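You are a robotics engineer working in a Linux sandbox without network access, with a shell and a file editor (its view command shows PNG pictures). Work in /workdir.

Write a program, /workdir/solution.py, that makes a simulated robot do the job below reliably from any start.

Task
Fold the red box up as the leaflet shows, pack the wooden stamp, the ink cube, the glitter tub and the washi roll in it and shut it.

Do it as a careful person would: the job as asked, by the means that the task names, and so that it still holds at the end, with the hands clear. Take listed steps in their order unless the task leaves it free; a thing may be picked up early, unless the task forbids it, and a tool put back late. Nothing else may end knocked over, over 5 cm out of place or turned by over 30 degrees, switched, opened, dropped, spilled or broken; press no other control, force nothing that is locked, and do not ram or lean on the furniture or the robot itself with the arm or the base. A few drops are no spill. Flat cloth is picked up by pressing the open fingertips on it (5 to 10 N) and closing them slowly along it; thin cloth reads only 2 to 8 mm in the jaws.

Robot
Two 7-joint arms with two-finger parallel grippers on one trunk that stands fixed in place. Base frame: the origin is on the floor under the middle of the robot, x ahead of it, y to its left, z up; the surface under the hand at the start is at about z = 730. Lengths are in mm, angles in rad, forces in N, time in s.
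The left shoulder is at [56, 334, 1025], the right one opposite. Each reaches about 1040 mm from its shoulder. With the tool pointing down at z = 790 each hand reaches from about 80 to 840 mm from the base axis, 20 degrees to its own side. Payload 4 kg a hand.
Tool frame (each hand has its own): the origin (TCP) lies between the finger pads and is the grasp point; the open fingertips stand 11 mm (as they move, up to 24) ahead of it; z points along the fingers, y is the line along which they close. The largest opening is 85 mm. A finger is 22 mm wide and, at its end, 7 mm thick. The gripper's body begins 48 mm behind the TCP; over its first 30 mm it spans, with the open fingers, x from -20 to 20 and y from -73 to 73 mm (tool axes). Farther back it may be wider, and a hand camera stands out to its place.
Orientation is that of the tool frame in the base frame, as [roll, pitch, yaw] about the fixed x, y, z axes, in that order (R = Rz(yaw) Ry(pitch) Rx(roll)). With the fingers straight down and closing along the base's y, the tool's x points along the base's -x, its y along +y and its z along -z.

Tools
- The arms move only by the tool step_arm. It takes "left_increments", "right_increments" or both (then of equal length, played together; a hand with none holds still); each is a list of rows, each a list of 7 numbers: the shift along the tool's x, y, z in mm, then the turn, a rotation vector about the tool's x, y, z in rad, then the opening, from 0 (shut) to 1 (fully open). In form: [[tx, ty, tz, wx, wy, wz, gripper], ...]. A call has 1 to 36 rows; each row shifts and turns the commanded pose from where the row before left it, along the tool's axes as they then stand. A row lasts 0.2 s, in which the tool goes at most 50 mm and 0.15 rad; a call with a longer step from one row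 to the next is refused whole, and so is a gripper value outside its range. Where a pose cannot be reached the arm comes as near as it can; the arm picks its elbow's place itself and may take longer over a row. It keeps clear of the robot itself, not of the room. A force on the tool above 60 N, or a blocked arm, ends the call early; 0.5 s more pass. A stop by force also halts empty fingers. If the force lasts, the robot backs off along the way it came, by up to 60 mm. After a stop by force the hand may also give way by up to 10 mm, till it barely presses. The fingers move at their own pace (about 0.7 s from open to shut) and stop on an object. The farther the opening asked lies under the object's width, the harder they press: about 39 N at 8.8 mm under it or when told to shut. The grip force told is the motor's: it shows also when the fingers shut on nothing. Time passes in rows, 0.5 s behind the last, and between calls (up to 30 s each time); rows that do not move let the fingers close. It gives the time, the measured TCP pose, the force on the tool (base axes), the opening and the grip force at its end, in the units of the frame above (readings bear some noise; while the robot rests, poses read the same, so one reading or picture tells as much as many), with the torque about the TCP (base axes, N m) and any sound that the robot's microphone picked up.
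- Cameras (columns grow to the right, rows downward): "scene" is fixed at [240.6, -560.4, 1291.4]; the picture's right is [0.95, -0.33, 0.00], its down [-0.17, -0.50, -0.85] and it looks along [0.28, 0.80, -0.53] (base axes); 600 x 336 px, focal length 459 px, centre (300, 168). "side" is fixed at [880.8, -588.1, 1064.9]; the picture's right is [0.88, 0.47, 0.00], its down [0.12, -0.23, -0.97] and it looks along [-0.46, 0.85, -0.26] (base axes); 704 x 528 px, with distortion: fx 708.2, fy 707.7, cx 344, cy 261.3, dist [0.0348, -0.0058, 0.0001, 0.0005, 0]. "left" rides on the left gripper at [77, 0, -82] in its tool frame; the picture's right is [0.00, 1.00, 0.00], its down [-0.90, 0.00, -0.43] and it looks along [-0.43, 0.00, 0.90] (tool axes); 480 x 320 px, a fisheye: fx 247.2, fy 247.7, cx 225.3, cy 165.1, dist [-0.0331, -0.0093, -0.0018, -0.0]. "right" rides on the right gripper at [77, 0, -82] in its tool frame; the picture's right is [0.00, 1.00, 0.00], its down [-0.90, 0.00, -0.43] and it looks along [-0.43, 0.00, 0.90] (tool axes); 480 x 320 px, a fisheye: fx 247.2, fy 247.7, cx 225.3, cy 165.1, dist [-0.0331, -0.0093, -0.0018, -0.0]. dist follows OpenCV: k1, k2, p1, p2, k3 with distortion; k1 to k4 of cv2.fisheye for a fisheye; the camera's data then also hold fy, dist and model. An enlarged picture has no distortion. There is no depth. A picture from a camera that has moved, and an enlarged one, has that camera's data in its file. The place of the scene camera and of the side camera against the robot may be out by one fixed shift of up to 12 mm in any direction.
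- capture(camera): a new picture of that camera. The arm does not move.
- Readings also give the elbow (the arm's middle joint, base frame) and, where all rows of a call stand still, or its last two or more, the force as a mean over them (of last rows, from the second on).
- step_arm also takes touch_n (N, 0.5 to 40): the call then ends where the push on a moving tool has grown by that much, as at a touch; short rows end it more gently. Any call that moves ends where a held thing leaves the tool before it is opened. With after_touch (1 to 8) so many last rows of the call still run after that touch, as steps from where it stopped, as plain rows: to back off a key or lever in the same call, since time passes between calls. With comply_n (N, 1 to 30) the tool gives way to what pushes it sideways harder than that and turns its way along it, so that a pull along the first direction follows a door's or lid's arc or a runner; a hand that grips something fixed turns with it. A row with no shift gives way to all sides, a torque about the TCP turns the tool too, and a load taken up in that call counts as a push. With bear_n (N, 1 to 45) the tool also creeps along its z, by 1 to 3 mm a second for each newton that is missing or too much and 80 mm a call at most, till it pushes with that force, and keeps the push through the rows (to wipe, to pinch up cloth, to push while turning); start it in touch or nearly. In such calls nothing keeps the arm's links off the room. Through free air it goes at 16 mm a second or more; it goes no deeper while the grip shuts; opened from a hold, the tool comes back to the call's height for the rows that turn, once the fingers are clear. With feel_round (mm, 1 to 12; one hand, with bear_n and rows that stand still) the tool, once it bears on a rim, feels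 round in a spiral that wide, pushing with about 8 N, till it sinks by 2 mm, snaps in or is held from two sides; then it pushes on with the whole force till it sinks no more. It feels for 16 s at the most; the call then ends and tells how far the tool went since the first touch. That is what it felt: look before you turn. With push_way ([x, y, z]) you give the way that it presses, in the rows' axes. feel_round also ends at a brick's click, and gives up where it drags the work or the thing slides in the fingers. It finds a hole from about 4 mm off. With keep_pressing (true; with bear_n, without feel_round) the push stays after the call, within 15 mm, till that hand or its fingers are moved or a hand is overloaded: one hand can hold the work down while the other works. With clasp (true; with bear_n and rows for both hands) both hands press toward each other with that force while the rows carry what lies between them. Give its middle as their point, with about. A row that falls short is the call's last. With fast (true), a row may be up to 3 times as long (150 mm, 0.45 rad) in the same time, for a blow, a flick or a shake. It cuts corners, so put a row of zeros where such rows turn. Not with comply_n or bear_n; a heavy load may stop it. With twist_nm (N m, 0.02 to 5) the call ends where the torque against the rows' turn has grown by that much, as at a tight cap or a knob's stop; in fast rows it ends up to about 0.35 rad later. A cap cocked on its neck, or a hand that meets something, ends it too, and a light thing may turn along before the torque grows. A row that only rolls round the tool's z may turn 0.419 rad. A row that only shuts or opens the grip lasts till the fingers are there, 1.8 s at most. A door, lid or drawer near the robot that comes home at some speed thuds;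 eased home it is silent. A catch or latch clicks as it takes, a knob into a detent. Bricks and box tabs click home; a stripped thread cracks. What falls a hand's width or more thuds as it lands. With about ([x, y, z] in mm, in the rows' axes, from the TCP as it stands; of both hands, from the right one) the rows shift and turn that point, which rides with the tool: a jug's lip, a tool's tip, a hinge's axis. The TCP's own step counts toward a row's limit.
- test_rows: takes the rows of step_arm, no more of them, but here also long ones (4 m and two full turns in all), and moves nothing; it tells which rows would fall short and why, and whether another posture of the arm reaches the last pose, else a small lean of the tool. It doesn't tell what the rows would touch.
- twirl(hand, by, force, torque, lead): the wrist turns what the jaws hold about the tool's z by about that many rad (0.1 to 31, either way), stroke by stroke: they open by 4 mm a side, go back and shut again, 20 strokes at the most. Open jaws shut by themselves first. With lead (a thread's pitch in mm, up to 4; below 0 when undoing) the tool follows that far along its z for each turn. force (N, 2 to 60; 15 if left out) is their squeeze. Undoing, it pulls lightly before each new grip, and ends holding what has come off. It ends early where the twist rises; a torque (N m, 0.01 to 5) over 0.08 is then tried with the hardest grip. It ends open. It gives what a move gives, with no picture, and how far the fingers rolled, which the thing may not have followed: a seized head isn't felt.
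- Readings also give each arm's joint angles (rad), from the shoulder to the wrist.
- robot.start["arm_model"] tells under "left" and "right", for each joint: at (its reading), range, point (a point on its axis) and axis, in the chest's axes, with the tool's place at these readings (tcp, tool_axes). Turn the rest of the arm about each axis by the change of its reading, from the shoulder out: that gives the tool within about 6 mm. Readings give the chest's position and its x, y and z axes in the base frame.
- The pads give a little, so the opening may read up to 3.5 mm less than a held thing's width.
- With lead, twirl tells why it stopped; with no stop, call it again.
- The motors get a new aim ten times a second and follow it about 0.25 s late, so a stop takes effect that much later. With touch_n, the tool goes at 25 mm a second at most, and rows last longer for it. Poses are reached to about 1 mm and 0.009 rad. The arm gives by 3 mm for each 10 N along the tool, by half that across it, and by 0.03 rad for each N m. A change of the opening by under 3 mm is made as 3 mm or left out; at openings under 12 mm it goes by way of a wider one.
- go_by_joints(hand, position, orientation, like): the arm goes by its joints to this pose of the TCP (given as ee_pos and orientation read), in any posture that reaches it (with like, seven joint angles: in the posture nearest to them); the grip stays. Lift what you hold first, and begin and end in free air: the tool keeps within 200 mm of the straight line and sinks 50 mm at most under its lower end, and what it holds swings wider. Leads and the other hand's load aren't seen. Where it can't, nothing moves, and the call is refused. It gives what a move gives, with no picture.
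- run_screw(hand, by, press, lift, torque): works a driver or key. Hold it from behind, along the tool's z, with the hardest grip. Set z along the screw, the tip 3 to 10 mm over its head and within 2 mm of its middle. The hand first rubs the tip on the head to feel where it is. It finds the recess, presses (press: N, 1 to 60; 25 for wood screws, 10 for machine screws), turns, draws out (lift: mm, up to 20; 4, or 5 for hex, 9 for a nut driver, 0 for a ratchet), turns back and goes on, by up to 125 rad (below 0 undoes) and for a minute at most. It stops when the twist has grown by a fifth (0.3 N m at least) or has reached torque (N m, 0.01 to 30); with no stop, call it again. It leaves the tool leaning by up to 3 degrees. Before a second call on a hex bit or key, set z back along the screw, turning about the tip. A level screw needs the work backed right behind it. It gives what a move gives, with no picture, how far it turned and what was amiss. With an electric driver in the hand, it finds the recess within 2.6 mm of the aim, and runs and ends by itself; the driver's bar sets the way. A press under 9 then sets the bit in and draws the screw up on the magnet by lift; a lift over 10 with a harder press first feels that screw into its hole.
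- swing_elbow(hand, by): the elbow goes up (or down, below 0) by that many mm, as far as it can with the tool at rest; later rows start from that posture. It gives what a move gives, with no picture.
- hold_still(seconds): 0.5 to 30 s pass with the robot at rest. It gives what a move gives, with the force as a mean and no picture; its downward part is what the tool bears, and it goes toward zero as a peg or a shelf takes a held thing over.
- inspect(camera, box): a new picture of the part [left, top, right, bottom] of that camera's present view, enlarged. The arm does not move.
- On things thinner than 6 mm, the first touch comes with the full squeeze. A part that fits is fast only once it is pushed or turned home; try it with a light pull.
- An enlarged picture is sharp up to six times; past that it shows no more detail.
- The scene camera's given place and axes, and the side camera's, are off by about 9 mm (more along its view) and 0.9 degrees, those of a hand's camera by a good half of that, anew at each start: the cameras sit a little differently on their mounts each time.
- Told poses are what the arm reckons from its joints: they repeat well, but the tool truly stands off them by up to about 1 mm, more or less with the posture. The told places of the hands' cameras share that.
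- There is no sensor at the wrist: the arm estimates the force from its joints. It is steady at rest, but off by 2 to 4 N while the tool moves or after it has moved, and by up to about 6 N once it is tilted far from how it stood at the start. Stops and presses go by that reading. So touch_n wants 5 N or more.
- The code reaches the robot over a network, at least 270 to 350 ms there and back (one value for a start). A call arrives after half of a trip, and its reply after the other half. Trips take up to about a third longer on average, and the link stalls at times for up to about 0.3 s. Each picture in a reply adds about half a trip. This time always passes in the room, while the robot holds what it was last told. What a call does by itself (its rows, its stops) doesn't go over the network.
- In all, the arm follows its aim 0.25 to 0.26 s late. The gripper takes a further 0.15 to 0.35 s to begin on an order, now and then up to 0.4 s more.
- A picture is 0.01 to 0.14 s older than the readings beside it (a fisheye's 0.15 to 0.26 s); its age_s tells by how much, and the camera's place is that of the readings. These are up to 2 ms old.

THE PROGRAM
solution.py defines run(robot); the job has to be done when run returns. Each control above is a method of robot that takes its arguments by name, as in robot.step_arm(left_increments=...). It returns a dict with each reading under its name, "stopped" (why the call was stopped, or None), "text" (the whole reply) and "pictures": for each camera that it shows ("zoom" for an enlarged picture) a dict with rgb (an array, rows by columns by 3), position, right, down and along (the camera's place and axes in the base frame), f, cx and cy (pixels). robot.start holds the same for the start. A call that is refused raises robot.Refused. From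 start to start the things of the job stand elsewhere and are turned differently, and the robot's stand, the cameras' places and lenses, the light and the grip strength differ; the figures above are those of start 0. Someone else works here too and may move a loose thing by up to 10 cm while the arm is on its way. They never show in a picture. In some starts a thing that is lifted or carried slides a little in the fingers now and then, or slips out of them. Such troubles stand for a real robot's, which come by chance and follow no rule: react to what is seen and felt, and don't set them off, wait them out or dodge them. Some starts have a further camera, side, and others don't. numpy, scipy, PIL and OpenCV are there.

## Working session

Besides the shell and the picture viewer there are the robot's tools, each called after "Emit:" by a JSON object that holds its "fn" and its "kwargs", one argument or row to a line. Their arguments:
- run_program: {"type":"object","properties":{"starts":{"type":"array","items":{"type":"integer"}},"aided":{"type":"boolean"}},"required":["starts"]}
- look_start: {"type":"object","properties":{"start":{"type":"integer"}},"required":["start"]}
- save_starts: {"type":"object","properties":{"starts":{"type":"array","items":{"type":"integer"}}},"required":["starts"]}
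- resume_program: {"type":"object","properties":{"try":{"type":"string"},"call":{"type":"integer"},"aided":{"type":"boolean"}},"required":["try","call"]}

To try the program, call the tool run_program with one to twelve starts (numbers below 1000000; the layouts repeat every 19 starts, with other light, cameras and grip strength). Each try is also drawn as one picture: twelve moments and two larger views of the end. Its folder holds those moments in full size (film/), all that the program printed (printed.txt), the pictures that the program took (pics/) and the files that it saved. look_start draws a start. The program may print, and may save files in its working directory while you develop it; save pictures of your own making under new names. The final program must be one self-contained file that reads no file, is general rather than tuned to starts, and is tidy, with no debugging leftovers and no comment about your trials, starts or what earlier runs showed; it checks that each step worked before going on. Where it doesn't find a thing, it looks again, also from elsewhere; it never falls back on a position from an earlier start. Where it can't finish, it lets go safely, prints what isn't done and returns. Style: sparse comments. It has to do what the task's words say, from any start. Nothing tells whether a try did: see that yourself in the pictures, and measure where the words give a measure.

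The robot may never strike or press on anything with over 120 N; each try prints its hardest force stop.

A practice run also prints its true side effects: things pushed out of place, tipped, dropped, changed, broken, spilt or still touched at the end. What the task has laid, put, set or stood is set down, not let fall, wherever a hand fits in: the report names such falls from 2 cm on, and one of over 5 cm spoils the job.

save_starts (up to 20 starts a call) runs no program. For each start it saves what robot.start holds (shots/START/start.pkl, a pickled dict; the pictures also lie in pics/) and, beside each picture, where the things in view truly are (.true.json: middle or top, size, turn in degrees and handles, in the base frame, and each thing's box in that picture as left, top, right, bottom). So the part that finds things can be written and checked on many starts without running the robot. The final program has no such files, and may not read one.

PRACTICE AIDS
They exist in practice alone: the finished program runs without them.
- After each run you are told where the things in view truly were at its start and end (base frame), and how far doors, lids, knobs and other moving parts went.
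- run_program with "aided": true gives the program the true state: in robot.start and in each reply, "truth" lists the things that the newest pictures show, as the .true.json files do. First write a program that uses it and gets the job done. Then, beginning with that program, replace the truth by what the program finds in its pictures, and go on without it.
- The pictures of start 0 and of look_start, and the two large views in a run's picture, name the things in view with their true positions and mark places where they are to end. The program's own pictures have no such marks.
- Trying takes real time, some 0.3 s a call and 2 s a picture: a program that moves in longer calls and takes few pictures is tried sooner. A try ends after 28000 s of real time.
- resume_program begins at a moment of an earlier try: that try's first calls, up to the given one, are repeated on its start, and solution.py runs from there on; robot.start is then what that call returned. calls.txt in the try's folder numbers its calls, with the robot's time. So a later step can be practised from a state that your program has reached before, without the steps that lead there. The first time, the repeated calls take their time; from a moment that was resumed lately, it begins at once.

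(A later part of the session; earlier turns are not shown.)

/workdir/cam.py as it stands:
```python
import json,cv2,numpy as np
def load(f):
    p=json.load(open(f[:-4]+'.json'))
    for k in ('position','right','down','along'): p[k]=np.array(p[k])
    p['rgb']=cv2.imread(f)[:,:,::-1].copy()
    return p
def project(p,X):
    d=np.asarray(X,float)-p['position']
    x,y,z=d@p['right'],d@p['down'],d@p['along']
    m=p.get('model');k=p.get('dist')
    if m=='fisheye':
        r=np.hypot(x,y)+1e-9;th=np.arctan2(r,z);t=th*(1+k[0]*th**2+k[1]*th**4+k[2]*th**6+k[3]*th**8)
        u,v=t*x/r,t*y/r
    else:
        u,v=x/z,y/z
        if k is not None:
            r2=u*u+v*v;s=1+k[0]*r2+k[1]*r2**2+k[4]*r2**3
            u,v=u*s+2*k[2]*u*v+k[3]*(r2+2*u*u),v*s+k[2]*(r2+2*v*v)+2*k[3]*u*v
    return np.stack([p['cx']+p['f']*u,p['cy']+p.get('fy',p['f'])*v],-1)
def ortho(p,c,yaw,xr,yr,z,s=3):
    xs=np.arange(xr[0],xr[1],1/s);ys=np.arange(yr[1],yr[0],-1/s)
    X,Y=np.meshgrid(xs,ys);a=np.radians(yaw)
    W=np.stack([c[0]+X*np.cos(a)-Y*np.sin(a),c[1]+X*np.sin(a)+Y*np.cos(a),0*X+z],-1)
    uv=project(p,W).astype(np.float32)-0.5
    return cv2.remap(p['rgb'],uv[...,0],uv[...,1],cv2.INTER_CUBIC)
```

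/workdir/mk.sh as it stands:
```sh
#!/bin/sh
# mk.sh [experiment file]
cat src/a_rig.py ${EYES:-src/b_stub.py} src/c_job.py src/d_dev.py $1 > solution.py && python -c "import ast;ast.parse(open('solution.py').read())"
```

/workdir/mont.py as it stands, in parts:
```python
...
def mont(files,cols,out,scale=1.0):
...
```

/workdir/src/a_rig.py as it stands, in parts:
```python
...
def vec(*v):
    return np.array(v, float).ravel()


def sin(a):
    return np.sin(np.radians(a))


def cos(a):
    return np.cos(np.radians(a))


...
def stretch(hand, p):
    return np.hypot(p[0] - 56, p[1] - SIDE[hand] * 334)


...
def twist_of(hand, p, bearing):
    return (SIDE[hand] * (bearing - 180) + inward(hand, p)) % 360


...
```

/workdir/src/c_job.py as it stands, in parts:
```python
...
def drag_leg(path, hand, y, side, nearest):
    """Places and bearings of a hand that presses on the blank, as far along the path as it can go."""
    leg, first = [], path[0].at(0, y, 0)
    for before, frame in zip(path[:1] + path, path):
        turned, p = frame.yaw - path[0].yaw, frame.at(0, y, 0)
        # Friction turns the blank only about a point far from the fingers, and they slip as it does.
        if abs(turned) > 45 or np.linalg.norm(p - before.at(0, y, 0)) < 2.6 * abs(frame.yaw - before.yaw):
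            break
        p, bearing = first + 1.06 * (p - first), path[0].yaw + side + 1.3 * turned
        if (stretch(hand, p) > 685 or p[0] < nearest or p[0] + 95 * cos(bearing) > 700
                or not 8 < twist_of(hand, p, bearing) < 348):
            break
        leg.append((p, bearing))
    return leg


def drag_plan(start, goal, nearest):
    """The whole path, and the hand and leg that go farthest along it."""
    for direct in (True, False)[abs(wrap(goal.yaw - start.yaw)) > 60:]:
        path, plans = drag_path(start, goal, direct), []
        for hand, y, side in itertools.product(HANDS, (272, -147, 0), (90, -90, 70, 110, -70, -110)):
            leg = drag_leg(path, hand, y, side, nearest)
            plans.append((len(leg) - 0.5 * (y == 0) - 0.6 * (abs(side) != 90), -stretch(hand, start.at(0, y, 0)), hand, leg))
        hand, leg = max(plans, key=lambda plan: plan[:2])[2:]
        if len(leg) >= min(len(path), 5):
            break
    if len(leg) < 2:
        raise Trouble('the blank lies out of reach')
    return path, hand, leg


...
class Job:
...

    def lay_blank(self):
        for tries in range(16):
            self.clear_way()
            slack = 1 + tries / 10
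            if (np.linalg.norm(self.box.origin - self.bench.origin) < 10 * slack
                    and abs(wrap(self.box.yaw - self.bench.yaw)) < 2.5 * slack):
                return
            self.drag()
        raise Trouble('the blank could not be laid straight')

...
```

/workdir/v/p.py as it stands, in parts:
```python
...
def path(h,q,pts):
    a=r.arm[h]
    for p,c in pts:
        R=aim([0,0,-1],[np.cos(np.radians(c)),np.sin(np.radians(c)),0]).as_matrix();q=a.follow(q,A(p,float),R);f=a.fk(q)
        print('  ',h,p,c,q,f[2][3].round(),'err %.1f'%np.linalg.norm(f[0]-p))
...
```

```bash
cd /workdir && sed -i 's/for direct in (True, False)\[abs(wrap(goal.yaw - start.yaw)) > 60:\]:/for direct in (True, False) if abs(wrap(goal.yaw - start.yaw)) < 60 else (False,):/' src/c_job.py && ./mk.sh; python dry.py "range(19)" find_all,lay_blank 2>&1 | sed 's/  */ /g; s/\. / /g; s/\.\]/]/g; s/\[ /[/g; s/lay_blank//; s/err 0.0//'| cut -c1-330
```

```text
0 P ink r, P woo r, P was r, d l -147 90 180, : hand (189, 'llink1', 'rmodule') arms 267 y -487..405 xmax 719 lim 0.14 q6 0.46 q4 0.83  t 119
1 d r 272 90 180, : hand (270, 'llink3', 'rlink3') arms 328 y -436..405 xmax 588 lim 0.25 q6 0.40 q4 1.37  t 35
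2 d r 272 90 180, d r 272 90 180, : hand (270, 'llink3', 'rlink3') arms 328 y -428..405 xmax 594 lim 0.25 q6 0.39 q4 1.37  t 48
3 d l -147 90 -180, d r 272 90 -180, : hand (252, 'lcam', 'rlink3') arms 328 y -421..405 xmax 588 lim 0.25 q6 0.22 q4 1.37  t 56
4 P ink l, d r 272 -90 -180, d r 272 90 -180, : hand (270, 'llink3', 'rlink3') arms 328 y -423..401 xmax 750 lim 0.25 q6 0.45 q4 0.93  t 79
5 P woo r, d l -147 90 180, d l -147 90 180, : hand (266, 'lcam', 'rlink3') arms 328 y -411..405 xmax 712 lim 0.25 q6 0.59 q4 0.97  t 81
6 P ink l, P was l, P woo l, d l -147 90 180, d r 272 90 180, : hand (208, 'lcam', 'rlink3') arms 295 y -423..428 xmax 727 lim 0.20 q6 0.33 q4 0.61  t 129
7 d l -147 90 -180, : hand (256, 'lcam', 'rlink3') arms 328 y -405..362 xmax 588 lim 0.25 q6 0.27 q4 1.37  t 32
8 P woo l, d r 272 90 -180, d r 272 90 -180, : hand (270, 'llink3', 'rlink3') arms 328 y -432..403 xmax 732 lim 0.25 q6 0.36 q4 0.75  t 81
9 P woo r, P was l, d r -147 90 67, d r -147 -90 120, d l -147 90 166, d r 272 90 180, : hand (225, 'llink3', 'rlink3') arms 284 y -420..405 xmax 723 lim 0.25 q6 0.25 q4 0.92  t 161
10 d r 272 90 180, P woo l, d r 272 90 180, : hand (255, 'lcam', 'rlink3') arms 301 y -460..405 xmax 722 lim 0.22 q6 0.28 q4 0.62  t 87
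11 P woo r, d r 272 90 -180, : hand (270, 'llink3', 'rlink3') arms 328 y -427..405 xmax 740 lim 0.08 q6 0.41 q4 1.07  t 58
12 P woo r, P was l, d l -147 90 -180, d r 272 90 -180, : hand (255, 'lcam', 'rlink3') arms 328 y -422..405 xmax 718 lim 0.10 q6 0.22 q4 0.66  t 108
13 P woo r, d r 272 90 180, : hand (270, 'llink3', 'rlink3') arms 328 y -426..405 xmax 695 lim 0.25 q6 0.37 q4 1.07  t 56
14 P ink l, P woo r, d l 272 90 -62, d r 272 -110 -98, d r 272 -90 -139, d l -147 90 -180, : hand (89, 'lmodule', 'rlink1') arms 182 y -405..466 xmax 725 lim 0.04 q6 0.25 q4 0.61  t 170
15 P gli l, d l -147 90 -180, d r 272 90 -180, : hand (244, 'lcam', 'rlink3') arms 328 y -428..417 xmax 689 lim 0.25 q6 0.29 q4 1.15  t 82
16 P was l, P ink l, d l -147 90 -180, d r 272 90 -180, : hand (228, 'lmodule', 'rlink3') arms 310 y -420..405 xmax 716 lim 0.25 q6 0.24 q4 0.56  t 103
17 P ink l, P was l, d r -147 90 56, d r -147 -90 103, d r -147 -90 152, d r 272 90 180, d r 272 90 180, : hand (100, 'llink3', 'rmodule') arms 180 y -421..402 xmax 708 lim 0.00 q6 0.01 q4 0.97  t 163
18 P woo r, P ink r, P was r, P gli r, d l -147 90 180, d r 272 90 180, : hand (222, 'llink3', 'rmodule') arms 291 y -487..405 xmax 710 lim 0.05 q6 0.32 q4 0.74  t 168
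```

```bash
cd /workdir && cat mock.py | cut -c1-220 | sed -n 1,200p
```

```text
import pickle,sys,copy
import numpy as np
from scipy.spatial.transform import Rotation as Rot
from lib import Arm,reach,A
def parts(w):
    # boxes in tool frame about the TCP: (x0,x1,yhalf,d0,d1) d measured back from the closed tip
    k=w/2;t=23.6-reach(w)
    return [(-11,11,13+k,t,45+t),(-20,20,33+k*.9,45+t,60+t),(-20,20,48+k*.55,60+t,75+t),(-20,20,62+k*.25,75,105),(-56,-36,15,110,165),(60,102,15,100,145),(36,80,12,130,150),(38,80,47,165,205)]
NAMES=['finger','link1','link2','link3','block','cam','bracket','module','body','wrist','forearm','upper']
def pts(w):
    P=[];N=[]
    for i,(a,b,y,d0,d1) in enumerate(parts(w)):
        G=np.stack(np.meshgrid(np.linspace(a,b,4),np.linspace(-y,y,7),23.6-np.linspace(d0,d1,4)),-1).reshape(-1,3);P.append(G);N+=[i]*len(G)
    for i,(r,d0,d1) in enumerate(((38,79,165),(42,165,333))):
        th=np.linspace(0,2*np.pi,16,endpoint=False)
        for d in np.linspace(d0,d1,6): P.append(np.c_[r*np.cos(th),r*np.sin(th),0*th+23.6-d]);N+=[8+i]*16
    return np.concatenate(P),A(N)
def seg(X,a,b):
    t=np.clip((X-a)@(b-a)/((b-a)@(b-a)),0,1);return np.linalg.norm(X-a-t[:,None]*(b-a),axis=1)
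def sdf(X,p,R,P,w):
    L=(X-p)@R;D=[]
    for a,b,y,d0,d1 in parts(w):
        q=abs(L-[(a+b)/2,0,23.6-(d0+d1)/2])-[(b-a)/2,y,(d1-d0)/2];D.append(np.linalg.norm(np.maximum(q,0),axis=1)+np.minimum(q.max(1),0))
    for r,d0,d1 in ((38,79,165),(42,165,333)):
        q=np.c_[np.hypot(L[:,0],L[:,1])-r,abs(L[:,2]-23.6+(d0+d1)/2)-(d1-d0)/2];D.append(np.linalg.norm(np.maximum(q,0),axis=1)+np.minimum(q.max(1),0))
    D.append(seg(X,P[5],P[3])-46);D.append(seg(X,P[3],P[1])-50)
    return A(D)
class Mock:
    class Refused(Exception): pass
    mock=True
    def __init__(s,k=2):
        s.start=pickle.load(open(f'shots/{k}/start.pkl','rb'));s.arm={h:Arm(s.start,h) for h in ('left','right')}
        s.q={h:A(s.start[h+'_joint angles']) for h in s.arm};s.w={h:85. for h in s.arm};s.t=0;s.cmd={h:s.arm[h].fk(s.q[h])[:2] for h in s.arm};s.reset();s.start.update(s.reply())
    def reset(s): s.st=dict(hand=(999,),arm=999,ymax=-999,ymin=999,xmax=0,lim=9,q6=9,q4=9,err=0,zlow=999)
    def report(s,tag):
        t=s.st;print(f"  [{tag}] hand {t['hand']} arms {t['arm']:.0f} y {t['ymin']:.0f}..{t['ymax']:.0f} xmax {t['xmax']:.0f} zlow {t['zlow']:.0f} lim {t['lim']:.2f} |q6| {t['q6']:.2f} q4 {t['q4']:.2f} err {t['err']:.1f}
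    def check(s):
        F={h:s.arm[h].fk(s.q[h]) for h in s.arm};t=s.st
        for h,o in (('left','right'),('right','left')):
            X,N=pts(s.w[h]);X=X@F[h][1].T+F[h][0];D=sdf(X,*F[o][:3],s.w[o]);i,j=np.unravel_index(D.argmin(),D.shape)
            if D[i,j]<t['hand'][0]: t['hand']=(int(D[i,j]),h[0]+NAMES[N[j]],o[0]+NAMES[i])
            P=F[h][2];Y=np.r_[np.linspace(P[5],P[3],12),np.linspace(P[3],P[1],12)];Q=F[o][2]
            t['arm']=min(t['arm'],seg(Y,Q[5],Q[3]).min()-92,seg(Y,Q[3],Q[1]).min()-96)
            t['ymax']=max(t['ymax'],X[:,1].max(),P[3][1]+55,P[5][1]+50);t['ymin']=min(t['ymin'],X[:,1].min(),P[3][1]-55,P[5][1]-50);t['xmax']=max(t['xmax'],X[:,0].max())
            t['zlow']=min(t['zlow'],X[N>0,2].min()-730)
            t['lim']=min(t['lim'],(s.arm[h].lim[:,1]-s.q[h]).min(),(s.q[h]-s.arm[h].lim[:,0]).min());t['q6']=min(t['q6'],abs(s.q[h][5]));t['q4']=min(t['q4'],s.q[h][3])
    def reply(s):
        r=dict(clock=s.t,text='',stopped=None)
        for h in s.arm:
            p,R,P,_=s.arm[h].fk(s.q[h]);r.update({h+'_ee_pos':p,h+'_orientation':Rot.from_matrix(R).as_euler('xyz'),h+'_contact_force':np.zeros(3),h+'_grip_width':s.w[h],h+'_joint angles':s.q[h],h+'_elbow':P[3],h+'_grip_
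        return r
    def step_arm(s,**kw):
        rows={h:kw[h+'_increments'] for h in s.arm if h+'_increments' in kw}
        for i in range(len(next(iter(rows.values())))):
            for h,v in rows.items():
                p,R=s.cmd[h];r=A(v[i]);p=p+R@r[:3];R=R@Rot.from_rotvec(r[3:6]).as_matrix();s.cmd[h]=p,R;s.w[h]=r[6]*85
                assert np.linalg.norm(r[:3])<=50 and np.linalg.norm(r[3:6])<=.15
                a=s.arm[h];p0,R0=a.fk(s.q[h])[:2];rv=Rot.from_matrix(R0.T@R).as_rotvec()
                if np.linalg.norm(p-p0)+np.linalg.norm(rv)>1e-3:
                    for t in (.33,.66,1): s.q[h]=a.step(s.q[h],p0+(p-p0)*t,R0@Rot.from_rotvec(rv*t).as_matrix(),n=2)
                s.st['err']=max(s.st['err'],np.linalg.norm(a.fk(s.q[h])[0]-p))
            s.check();s.t+=.2
        s.t+=.9;return s.reply()
    def go_by_joints(s,hand,position,orientation,like):
        R=Rot.from_euler('xyz',orientation).as_matrix();a=s.arm[hand];q=a.follow(A(like,float),A(position),R)
        for _ in range(60):
            n=np.linalg.svd(a.fk(q)[3])[2][-1];q=a.step(q+n*(n@(A(like)-q))*.5,A(position),R,n=2)
        q0=s.q[hand]
        for t in np.linspace(0,1,12): s.q[hand]=q0+(q-q0)*t;s.check()
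        s.cmd[hand]=A(position),R;s.t+=5;return s.reply()
    def hold_still(s,seconds): s.t+=seconds;return s.reply()
```

```bash
cd /workdir && cat > v/o.py <<'E'
import sys;sys.path.insert(0,'.')
from cam import *;from mont import mont
import glob
ims=[]
for k in (14,9,17,6,15,0):
    p=load(glob.glob(f'shots/{k}/pics/*_left.png')[0])
    im=ortho(p,(0,0),0,(150,950),(0,650),730,.5)[:,:,::-1].copy()
    for y in (400,450,500,550): cv2.line(im,(0,(650-y)//2),(25,(650-y)//2),(255,255,0));cv2.putText(im,str(y),(28,(650-y)//2+4),0,.35,(255,255,0))
    cv2.putText(im,str(k),(360,20),0,.6,(0,255,0));ims.append(im)
mont(ims,3,'v/m.png')
E
python v/o.py && echo ok
```

```text
ok
```

View /workdir/v/m.png

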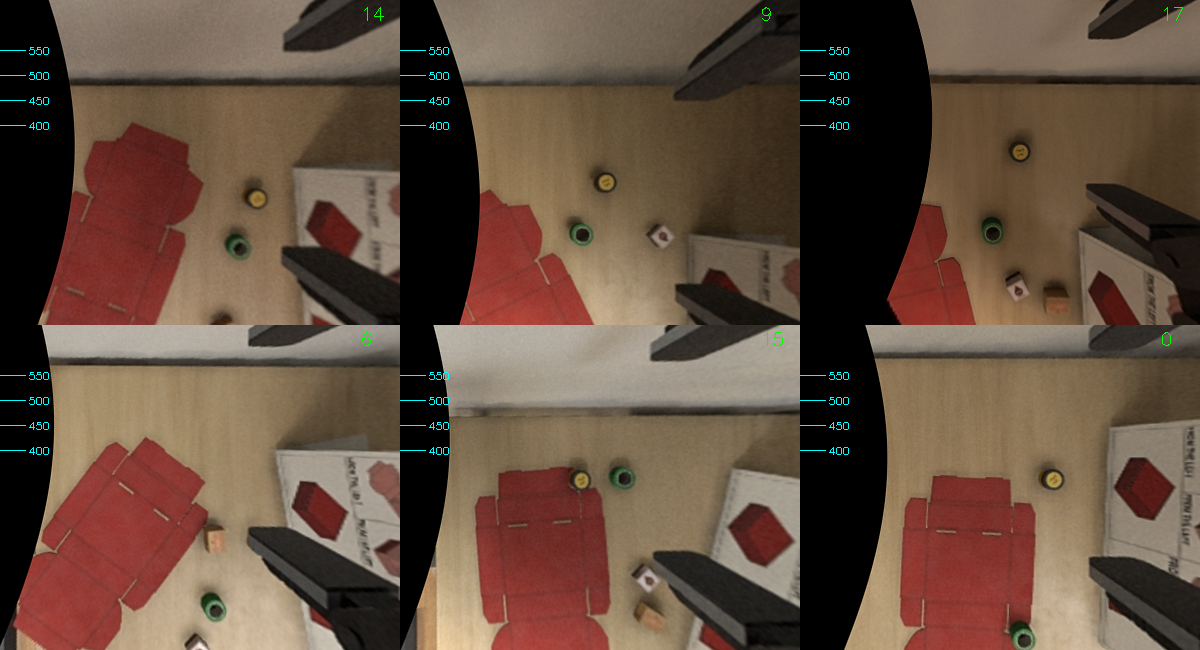

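```bash
cd /workdir && python - <<'E'
s=open('src/c_job.py').read()
s=s.replace("""        if (stretch(hand, p) > 685 or p[0] < nearest or p[0] + 95 * cos(bearing) > 700
                or not 8 < twist_of(hand, p, bearing) < 348):""","""        camera = p + 100 * vec(cos(bearing), sin(bearing), 0)
        if (stretch(hand, p) > 685 or p[0] < nearest or camera[0] > 705 or camera[1] > 430
                or not 12 < twist_of(hand, p, bearing) < 330):""")
open('src/c_job.py','w').write(s)
E
./mk.sh; for seed in 0 1 2; do python dry.py "[9,14,17]" find_all,lay_blank $seed 2>&1 | sed 's/  */ /g; s/\. / /g; s/\.\]/]/g; s/\[ /[/g; s/lay_blank//; s/err 0.0//; s/hand (.*) //'| cut -c1-330 & done; wait; nproc
cat > logs.py <<'E'
import pickle,cv2,numpy as np,glob
def load_log(n):
    L=pickle.load(open(glob.glob(f'runs/{n}*/log.pkl')[0],'rb'))
    for e in L: e['rgb']=cv2.imdecode(e['png'],1)
    return L
E
python - <<'E'
from logs import *;from mont import mont
L=load_log('044_start11');print(len(L),L[0]['keys'],{k:v for k,v in L[0]['pic'].items()})
print([(i,e['step']) for i,e in enumerate(L) if i==0 or L[i-1]['step']!=e['step']])
ims=[]
for i,e in enumerate(L):
    im=cv2.resize(e['rgb'][:,:,::-1],None,fx=.5,fy=.5,interpolation=cv2.INTER_AREA);cv2.putText(im,f"{i}{e['cam'][0]}",(2,14),0,.5,(0,255,0));ims.append(im)
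mont(ims[:42],6,'v/m.png');mont(ims[42:],6,'v/m2.png')
E
```

```text
9 P woo r, P was l, d r -147 90 67, d r -147 -90 110, d r -147 -90 158, d r 272 90 180, : arms 169 y -421..405 xmax 723 lim 0.07 q6 0.03 q4 0.96  t 153
14 P ink l, P woo r, d l 272 -90 -62, d r 272 -110 -105, d r 272 -90 -146, d l -147 90 -180, d r 272 90 -180, : arms 182 y -422..423 xmax 725 lim 0.04 q6 0.25 q4 0.61  t 191
17 P ink l, P was l, d r -147 90 56, d r -147 -90 98, d r -147 70 124, P woo l, d r 272 -90 170, d r 272 90 180, : arms 273 y -470..402 xmax 718 lim -0.09 q6 0.01 q4 0.81  t 199
9 P woo r, P was l, d r -147 90 67, d r -147 -90 105, d r -147 -90 151, d r 272 90 180, : arms 185 y -430..405 xmax 723 lim 0.01 q6 0.00 q4 0.97  t 153
14 P ink l, P woo r, d l 272 -90 -62, d r 272 -110 -100, d r 272 -90 -145, d l -147 90 -180, : arms 182 y -405..423 xmax 725 lim 0.04 q6 0.27 q4 0.61  t 170
17 P ink l, P was l, d r -147 90 56, d r -147 -90 109, d r -147 -90 140, d r 272 90 180, : arms 217 y -441..402 xmax 707 lim -0.01 q6 0.00 q4 0.95  t 147
9 P woo r, P was l, d r -147 90 67, d r -147 -90 111, d r -147 -90 158, d r 272 90 180, : arms 167 y -430..405 xmax 723 lim 0.06 q6 0.01 q4 0.95  t 153
14 P ink l, P woo r, d l 272 -90 -62, d r 272 -110 -110, d r 272 90 -152, d l -147 90 -180, d r 272 90 -180, : arms 182 y -426..423 xmax 725 lim 0.04 q6 0.25 q4 0.61  t 191
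17 P ink l, P was l, d r -147 90 56, d r -147 -90 98, d r -147 -90 138, d r 272 90 180, d r 272 90 180, : arms 222 y -455..402 xmax 707 lim -0.07 q6 0.01 q4 0.97  t 163
2
86 ['stopped', 'text', 'taken', 'truth', 'pictures'] {'position': array([ 457.2,  223.3, 1082.6]), 'right': array([-0.3406,  0.9402,  0.0023]), 'down': array([0.8489, 0.3064, 0.4307]), 'along': array([ 0.4043,  0.1486, -0.9025]), 'f': 247.2, 'cx': 225.3, 'cy': 165.1, 'fy': 247.7, 'dist': array([-0.0331, -0.0093, -0.0018, -0.    ]), 'model': 'fisheye', 'age_s': 0.208}
[(0, 'find_all'), (2, 'lay_blank'), (14, 'calibrate'), (22, 'fold_sides'), (30, 'fold_ears'), (42, 'fold_front'), (48, 'fold_back'), (54, 'fold_lid'), (64, 'pack'), (80, 'shut_lid')]
```

```bash
cd /workdir && ls && wc -l src/* && cat mk.sh && cat src/a_rig.py
```

```text
arm.py
cam.py
dry.py
exp
lib.py
logs.py
mk.sh
mock.py
mont.py
old
pics
post.py
pp.sh
runs
shots
show.py
solution.py
src
start0
v
  235 src/a_rig.py
   29 src/b_stub.py
  553 src/c_job.py
   31 src/d_dev.py
  848 total
#!/bin/sh
# mk.sh [experiment file]
cat src/a_rig.py ${EYES:-src/b_stub.py} src/c_job.py src/d_dev.py $1 > solution.py && python -c "import ast;ast.parse(open('solution.py').read())"
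"""Folds the red mailer box, packs the four things in it and shuts it."""
import itertools
import re

import cv2
import numpy as np
from scipy.spatial.transform import Rotation as Rot

TABLE = 730.0
CARD = 2.6
UP = np.array([0.0, 0.0, 1.0])
HANDS = ('left', 'right')
SIDE = {'left': 1, 'right': -1}


class Trouble(Exception):
    pass


def vec(*v):
    return np.array(v, float).ravel()


def sin(a):
    return np.sin(np.radians(a))


def cos(a):
    return np.cos(np.radians(a))


def unit(v):
    return vec(v) / np.linalg.norm(v)


def wrap(a, period=360):
    return (a + period / 2) % period - period / 2


def aim(z, x):
    z = unit(z)
    y = unit(np.cross(z, x))
    return Rot.from_matrix(np.c_[np.cross(y, z), y, z])


class Frame:
    """A place on the table. For the box: origin mid-floor, y toward the lid."""

    def __init__(self, x, y, yaw):
        self.x, self.y, self.yaw = x, y, yaw
        self.origin = vec(x, y, TABLE)
        self.axes = Rot.from_euler('z', yaw, degrees=True).as_matrix()

    def at(self, *v):
        return self.origin + self.way(*v)

    def way(self, *v):
        return self.axes @ vec(*v)

    def local(self, p):
        return (p - self.origin) @ self.axes

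    def tool(self, camera, x=0, y=0):
        """Fingers down and leaning by x, y degrees; the camera on the side given."""
        return aim(self.way(-sin(x) / cos(x), -sin(y) / cos(y), -1), self.way(*camera, 0))


# ---------------------------------------------------------------- arms

def tip_ahead(opening):
    return np.sqrt(57.15 ** 2 - (opening / 2 - 6.3) ** 2) - 33.35


def tcp_of(tip, turn, opening):
    return tip - turn.apply([0, 0, tip_ahead(opening)])


def tip_drop(turn):
    """How far the lowest corner of the shut fingers lies under their middle."""
    m = turn.as_matrix()
    return 11 * abs(m[2, 0]) + 7.5 * abs(m[2, 1])


def stretch(hand, p):
    return np.hypot(p[0] - 56, p[1] - SIDE[hand] * 334)


def inward(hand, p):
    return np.degrees(np.arctan2(334 - SIDE[hand] * p[1], p[0] - 56))


def heading(hand, p, twist):
    """Bearing of the camera, turned inward by twist from facing its own shoulder."""
    return 180 + SIDE[hand] * (twist - inward(hand, p))


def twist_of(hand, p, bearing):
    return (SIDE[hand] * (bearing - 180) + inward(hand, p)) % 360


def upright(bearing, lean=0):
    """Fingers down, the camera toward the bearing, the hand leaning that way."""
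    way = vec(cos(bearing), sin(bearing), 0)
    return aim(-UP * cos(lean) - way * sin(lean), way)


class Rig:
    """Moves the hands through poses: (middle of the fingertips, rotation, opening)."""

    def __init__(self, robot):
        self.robot, self.reply = robot, robot.start
        self.goal = {h: self.pose(h, np.clip(self.width(h), 0, 85)) for h in HANDS}
        self.laden = False
        self.clicks = 0

    def pose(self, hand, opening):
        turn = Rot.from_euler('xyz', self.reply[hand + '_orientation'])
        return vec(self.reply[hand + '_ee_pos']) + turn.apply([0, 0, tip_ahead(opening)]), turn, opening

    def tip(self, hand):
        return self.pose(hand, self.goal[hand][2])[0]

    def give(self, hand):
        return self.tip(hand) - self.goal[hand][0]

    def width(self, hand):
        return self.reply[hand + '_grip_width']

    def call(self, name, **args):
        self.reply = getattr(self.robot, name)(**args)
        self.clicks += sum(line.count('click') for line in self.reply['text'].splitlines() if 'heard' in line)
        return self.reply['stopped']

    @staticmethod
    def subdivide(pose, path, step):
        poses = []
        for end in path:
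            spin = (pose[1].inv() * end[1]).as_rotvec()
            n = int(max(np.linalg.norm(tcp_of(*end) - tcp_of(*pose)) / step, np.linalg.norm(spin) / 0.13)) + 1
            poses += [(pose[0] + (end[0] - pose[0]) * t, pose[1] * Rot.from_rotvec(spin * t),
                       pose[2] + (end[2] - pose[2]) * t) for t in np.arange(1, n + 1) / n]
            pose = end
        return poses

    @staticmethod
    def row(a, b):
        back = a[1].inv()
        return [*map(float, back.apply(tcp_of(*b) - tcp_of(*a))), *map(float, (back * b[1]).as_rotvec()),
                float(np.clip(b[2] / 85, 0, 1))]

    def move(self, paths, step=40, **guard):
        """Returns False where a guarded move touched something or the load was lost."""
        todo = {h: self.subdivide(self.goal[h], path, step) for h, path in paths.items()}
        while any(todo.values()):
            n, rows = min(36, max(map(len, todo.values()))), {}
            for h, poses in todo.items():
                run = [self.goal[h]] + poses[:n]
                run += run[-1:] * (n + 1 - len(run))
                rows[h + '_increments'] = [self.row(a, b) for a, b in zip(run, run[1:])]
                self.goal[h] = run[-1]
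            why = self.call('step_arm', **rows, **guard)
            short = 'out of reach' in self.reply['text']
            if not why and not short:
                todo = {h: poses[n:] for h, poses in todo.items()}
                continue
            found = re.search(r'row (\d+)', why or '') or re.search(r'in row (\d+)', self.reply['text'])
            done = int(found[1]) - 1 if found else n - 1
            rest = {h: todo.get(h, [])[done:] or [self.goal[h]] for h in HANDS}
            for h in HANDS if why else paths:
                self.goal[h] = self.pose(h, rest[h][0][2])
            lost = 'left the tool' in (why or '')
            if lost and not self.laden:
                # Letting go of card that was only pressed on is told as a loss, too.
                todo = {h: self.subdivide(self.goal[h], rest[h][:1], 10) + rest[h][1:] for h in HANDS}
            elif lost or (why and guard):
                return False
            else:
                raise Trouble(why or 'a pose was out of reach')
        return True

    def go(self, hand, tip, turn=None, opening=None, **how):
        _, old_turn, old_opening = self.goal[hand]
        pose = tip, old_turn if turn is None else turn, old_opening if opening is None else opening
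        return self.move({hand: [pose]}, **how)

    def by(self, hand, shift, **how):
        return self.go(hand, self.goal[hand][0] + shift, **how)

    def grip(self, hand, opening):
        tip, turn, old = self.goal[hand]
        return self.go(hand, tip + turn.apply([0, 0, tip_ahead(opening) - tip_ahead(old)]), opening=opening)

    def wait(self, seconds):
        self.call('hold_still', seconds=seconds)

    def swing(self, hand, tip, turn, posture):
        opening = self.goal[hand][2]
        why = self.call('go_by_joints', hand=hand, position=[*map(float, tcp_of(tip, turn, opening))],
                        orientation=[*map(float, turn.as_euler('xyz'))], like=[*map(float, posture)])
        self.goal[hand] = self.pose(hand, opening) if why else (tip, turn, opening)
        if why:
            raise Trouble(why)

    def station(self, hand, tip, twist):
        """Fingers down, elbow up, in the arm's own upright plane."""
        posture = [np.radians(inward(hand, tip)), 0.5, 0, 1.6, 0, 1.05, 3.1 - np.radians(twist)]
        self.swing(hand, tip, upright(heading(hand, tip, twist)), posture)

    def carry(self, hand, stops, twists, lean):
        """Through the stops, the wrist turning between the twists without crossing its limit."""
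        opening, tips = self.goal[hand][2], [self.goal[hand][0], *stops]
        ends = np.r_[0, np.cumsum(np.linalg.norm(np.diff(tips, axis=0), axis=1) + 1)]
        path = []
        for s in np.union1d(ends[1:], np.linspace(0, ends[-1], 5)[1:-1]):
            tip = vec([np.interp(s, ends, c) for c in np.transpose(tips)])
            twist = np.interp(s, [0, ends[-2] or ends[-1]], twists)
            path.append((tip, upright(heading(hand, tip, twist), lean), opening))
        return self.move({hand: path}, step=25)

    def rise(self, hand, height):
        if self.goal[hand][0][2] < TABLE + height - 1:
            self.go(hand, vec(*self.goal[hand][0][:2], TABLE + height))

    def press(self, hand, spot, turn, depth):
        floor = spot + UP * (CARD + tip_drop(turn))
        self.go(hand, floor + UP * 6, turn, 0)
        self.go(hand, floor - UP * depth, step=7)

    def ease(self, hand, rise=0):
        tip, (_, turn, opening) = self.tip(hand), self.goal[hand]
        self.move({hand: [(tip + UP * 4, turn, opening), (tip + UP * 15, turn, opening)]}, step=10)
        if rise:
            self.by(hand, UP * rise)
```

```bash
cd /workdir && cat src/b_stub.py && cat src/d_dev.py && cat logs.py cam.py mont.py
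```

```text
KINDS = {'wooden stamp': (36, 46, 21), 'ink cube': (34, 34, 19), 'glitter tub': (40, 40, 22), 'washi roll': (42, 42, 20)}
ROUND = ('glitter tub', 'washi roll')
TRAY = ('side', 'front ear', 'back ear', 'front wall', 'wall top', 'inner wall')
PANELS = [(n, 0) for n in ('floor', 'front wall', 'wall top', 'inner wall', 'back wall', 'lid', 'flap')] + [(n, s) for n in ('side', 'front ear', 'back ear', 'wing') for s in (1, -1)]
LOG=[];JOB=[]
def truebox(T,tipped=False):
    P=[];W=[]
    M={'':(0,0),' lid flap':(0,272.4),' inner wall':(0,-150.2),' lid':(0,186.3),' wall top':(0,-123),' front wall':(0,-95.4),' back wall':(0,95.6)}
    for n,v in M.items():
        t=T.get('red box'+n)
        if t and t['centre'][2]<732.5: P.append(v);W.append(t['centre'][:2])
    if not P: return None
    P=np.array(P)@[1,1j];W=np.array(W)@[1,1j]
    r=np.sum((W-W.mean())*np.conj(P-P.mean())) if np.ptp(P.imag)>170 or 'red box' not in T else np.exp(1j*np.radians(T['red box']['yaw']))
    if not abs(r): return None
    r/=abs(r);o=W.mean()-r*P.mean()
    return Frame(o.real,o.imag,np.degrees(np.angle(r)))
class Eyes:
    def __init__(s,robot):
        s.robot=robot;s.first=[{t['name']:t for t in robot.start['truth']}]
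    def snap(s,h):
        r=s.robot.capture(camera=h);T={t['name']:t for t in r['truth']};j=JOB[0]
        LOG.append(dict(cam=h,pic={k:v for k,v in r['pictures'][h].items() if k!='rgb'},png=cv2.imencode('.png',r['pictures'][h]['rgb'])[1],truth=T,folds=dict(j.folds),step=j.step,clock=j.rig.reply['clock'],open=j.rig.width(h),poses={k:(j.rig.reply[k+'_ee_pos'],j.rig.reply[k+'_orientation'],j.rig.width(k)) for k in HANDS},keys=list(r)))
        j.tell(T);return T
    def merge(s,views): return {k:v for T in views for k,v in T.items()}
    def things(s,views): return {n:Frame(*t['centre'][:2],t['yaw']) for n,t in s.merge(views).items() if n in KINDS and n not in JOB[0].packed}
    def track(s,views,box,folds): return truebox(s.merge(views)) or box
    def find_blank(s,views): return truebox(s.merge(views))
    calibrate=track


import pickle
np.set_printoptions(precision=1,suppress=True)
SHORT={'left front ear':'Lfe','right front ear':'Rfe','left back ear':'Lbe','right back ear':'Rbe','front wall':'FW','inner wall':'IW','wall top':'WT','back wall':'BW','left lid wing':'Lw','right lid wing':'Rw','lid flap':'flap','lid':'lid','left side':'Ls','right side':'Rs'}
_init=Job.__init__
def _i(s,robot):
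    JOB[:]=[s];s.step='';s.old={};s.oldbox=None;_init(s,robot)
def _note(s,*a):
    if a[0]=='==': s.step=a[1];print('\n==',a[1],'t=%.0f'%s.rig.reply['clock'],end=' ')
    else: print('|',*['%.1f'%v if isinstance(v,float) else str(np.round(v).astype(int).tolist()).replace(' ','') if isinstance(v,np.ndarray) else v for v in a],end=' ')
def _tell(s,T):
    now={SHORT[n[8:]]:round(t['now']) for n,t in T.items() if 'now' in t and n[8:] in SHORT}
    ch=[f'{n}={v}' for n,v in now.items() if abs(v-s.old.get(n,0))>1];s.old.update({n:v for n,v in now.items() if abs(v-s.old.get(n,0))>1})
    b=T.get('red box')
    if b:
        p=vec(*b['centre'][:2],b['yaw']%360)
        if s.oldbox is None or abs(p-s.oldbox).max()>3.5: s.oldbox=p;ch.append('box(%d,%d,%d)'%tuple(p))
    if ch: print(*ch,end=' ')
def _peek(s):
    if 'truth' in s.rig.robot.start: s.tell({t['name']:t for h in HANDS for t in s.rig.robot.capture(camera=h)['truth']})
def _dump(s):
    print('\nend t=%.0f'%s.rig.reply['clock']);pickle.dump(LOG,open('log.pkl','wb'))
Job.__init__=_i;Job.note=_note;Job.tell=_tell;Job.peek=_peek;Job.dump=_dump
_call=Rig.call
def _c(s,name,**a):
    why=_call(s,name,**a)
    ex=[l for l in s.reply['text'].split('\n') if l and not l.startswith(('stops so far','clock','left_','right_','chest','left joints','right joints'))]
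    if ex and not ('left the tool' in ex[0] and not s.laden): print('!'+' / '.join(ex)[:160],end=' ')
    return why
Rig.call=_c
import pickle,cv2,numpy as np,glob
def load_log(n):
    L=pickle.load(open(glob.glob(f'runs/{n}*/log.pkl')[0],'rb'))
    for e in L: e['rgb']=cv2.imdecode(e['png'],1)
    return L
import json,cv2,numpy as np
def load(f):
    p=json.load(open(f[:-4]+'.json'))
    for k in ('position','right','down','along'): p[k]=np.array(p[k])
    p['rgb']=cv2.imread(f)[:,:,::-1].copy()
    return p
def project(p,X):
    d=np.asarray(X,float)-p['position']
    x,y,z=d@p['right'],d@p['down'],d@p['along']
    m=p.get('model');k=p.get('dist')
    if m=='fisheye':
        r=np.hypot(x,y)+1e-9;th=np.arctan2(r,z);t=th*(1+k[0]*th**2+k[1]*th**4+k[2]*th**6+k[3]*th**8)
        u,v=t*x/r,t*y/r
    else:
        u,v=x/z,y/z
        if k is not None:
            r2=u*u+v*v;s=1+k[0]*r2+k[1]*r2**2+k[4]*r2**3
            u,v=u*s+2*k[2]*u*v+k[3]*(r2+2*u*u),v*s+k[2]*(r2+2*v*v)+2*k[3]*u*v
    return np.stack([p['cx']+p['f']*u,p['cy']+p.get('fy',p['f'])*v],-1)
def ortho(p,c,yaw,xr,yr,z,s=3):
    xs=np.arange(xr[0],xr[1],1/s);ys=np.arange(yr[1],yr[0],-1/s)
    X,Y=np.meshgrid(xs,ys);a=np.radians(yaw)
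    W=np.stack([c[0]+X*np.cos(a)-Y*np.sin(a),c[1]+X*np.sin(a)+Y*np.cos(a),0*X+z],-1)
    uv=project(p,W).astype(np.float32)-0.5
    return cv2.remap(p['rgb'],uv[...,0],uv[...,1],cv2.INTER_CUBIC)
import cv2,numpy as np,sys
def mont(files,cols,out,scale=1.0):
    ims=[cv2.imread(f) if isinstance(f,str) else f for f in files]
    h=max(i.shape[0] for i in ims);w=max(i.shape[1] for i in ims)
    rows=(len(ims)+cols-1)//cols
    M=np.zeros((rows*h,cols*w,3),np.uint8)
    for k,i in enumerate(ims):
        M[k//cols*h:k//cols*h+i.shape[0],k%cols*w:k%cols*w+i.shape[1]]=i
    if scale!=1: M=cv2.resize(M,None,fx=scale,fy=scale,interpolation=cv2.INTER_AREA if scale<1 else cv2.INTER_CUBIC)
    cv2.imwrite(out,M)
if __name__=='__main__':
    mont(sys.argv[4:],int(sys.argv[2]),sys.argv[1],float(sys.argv[3]))
```

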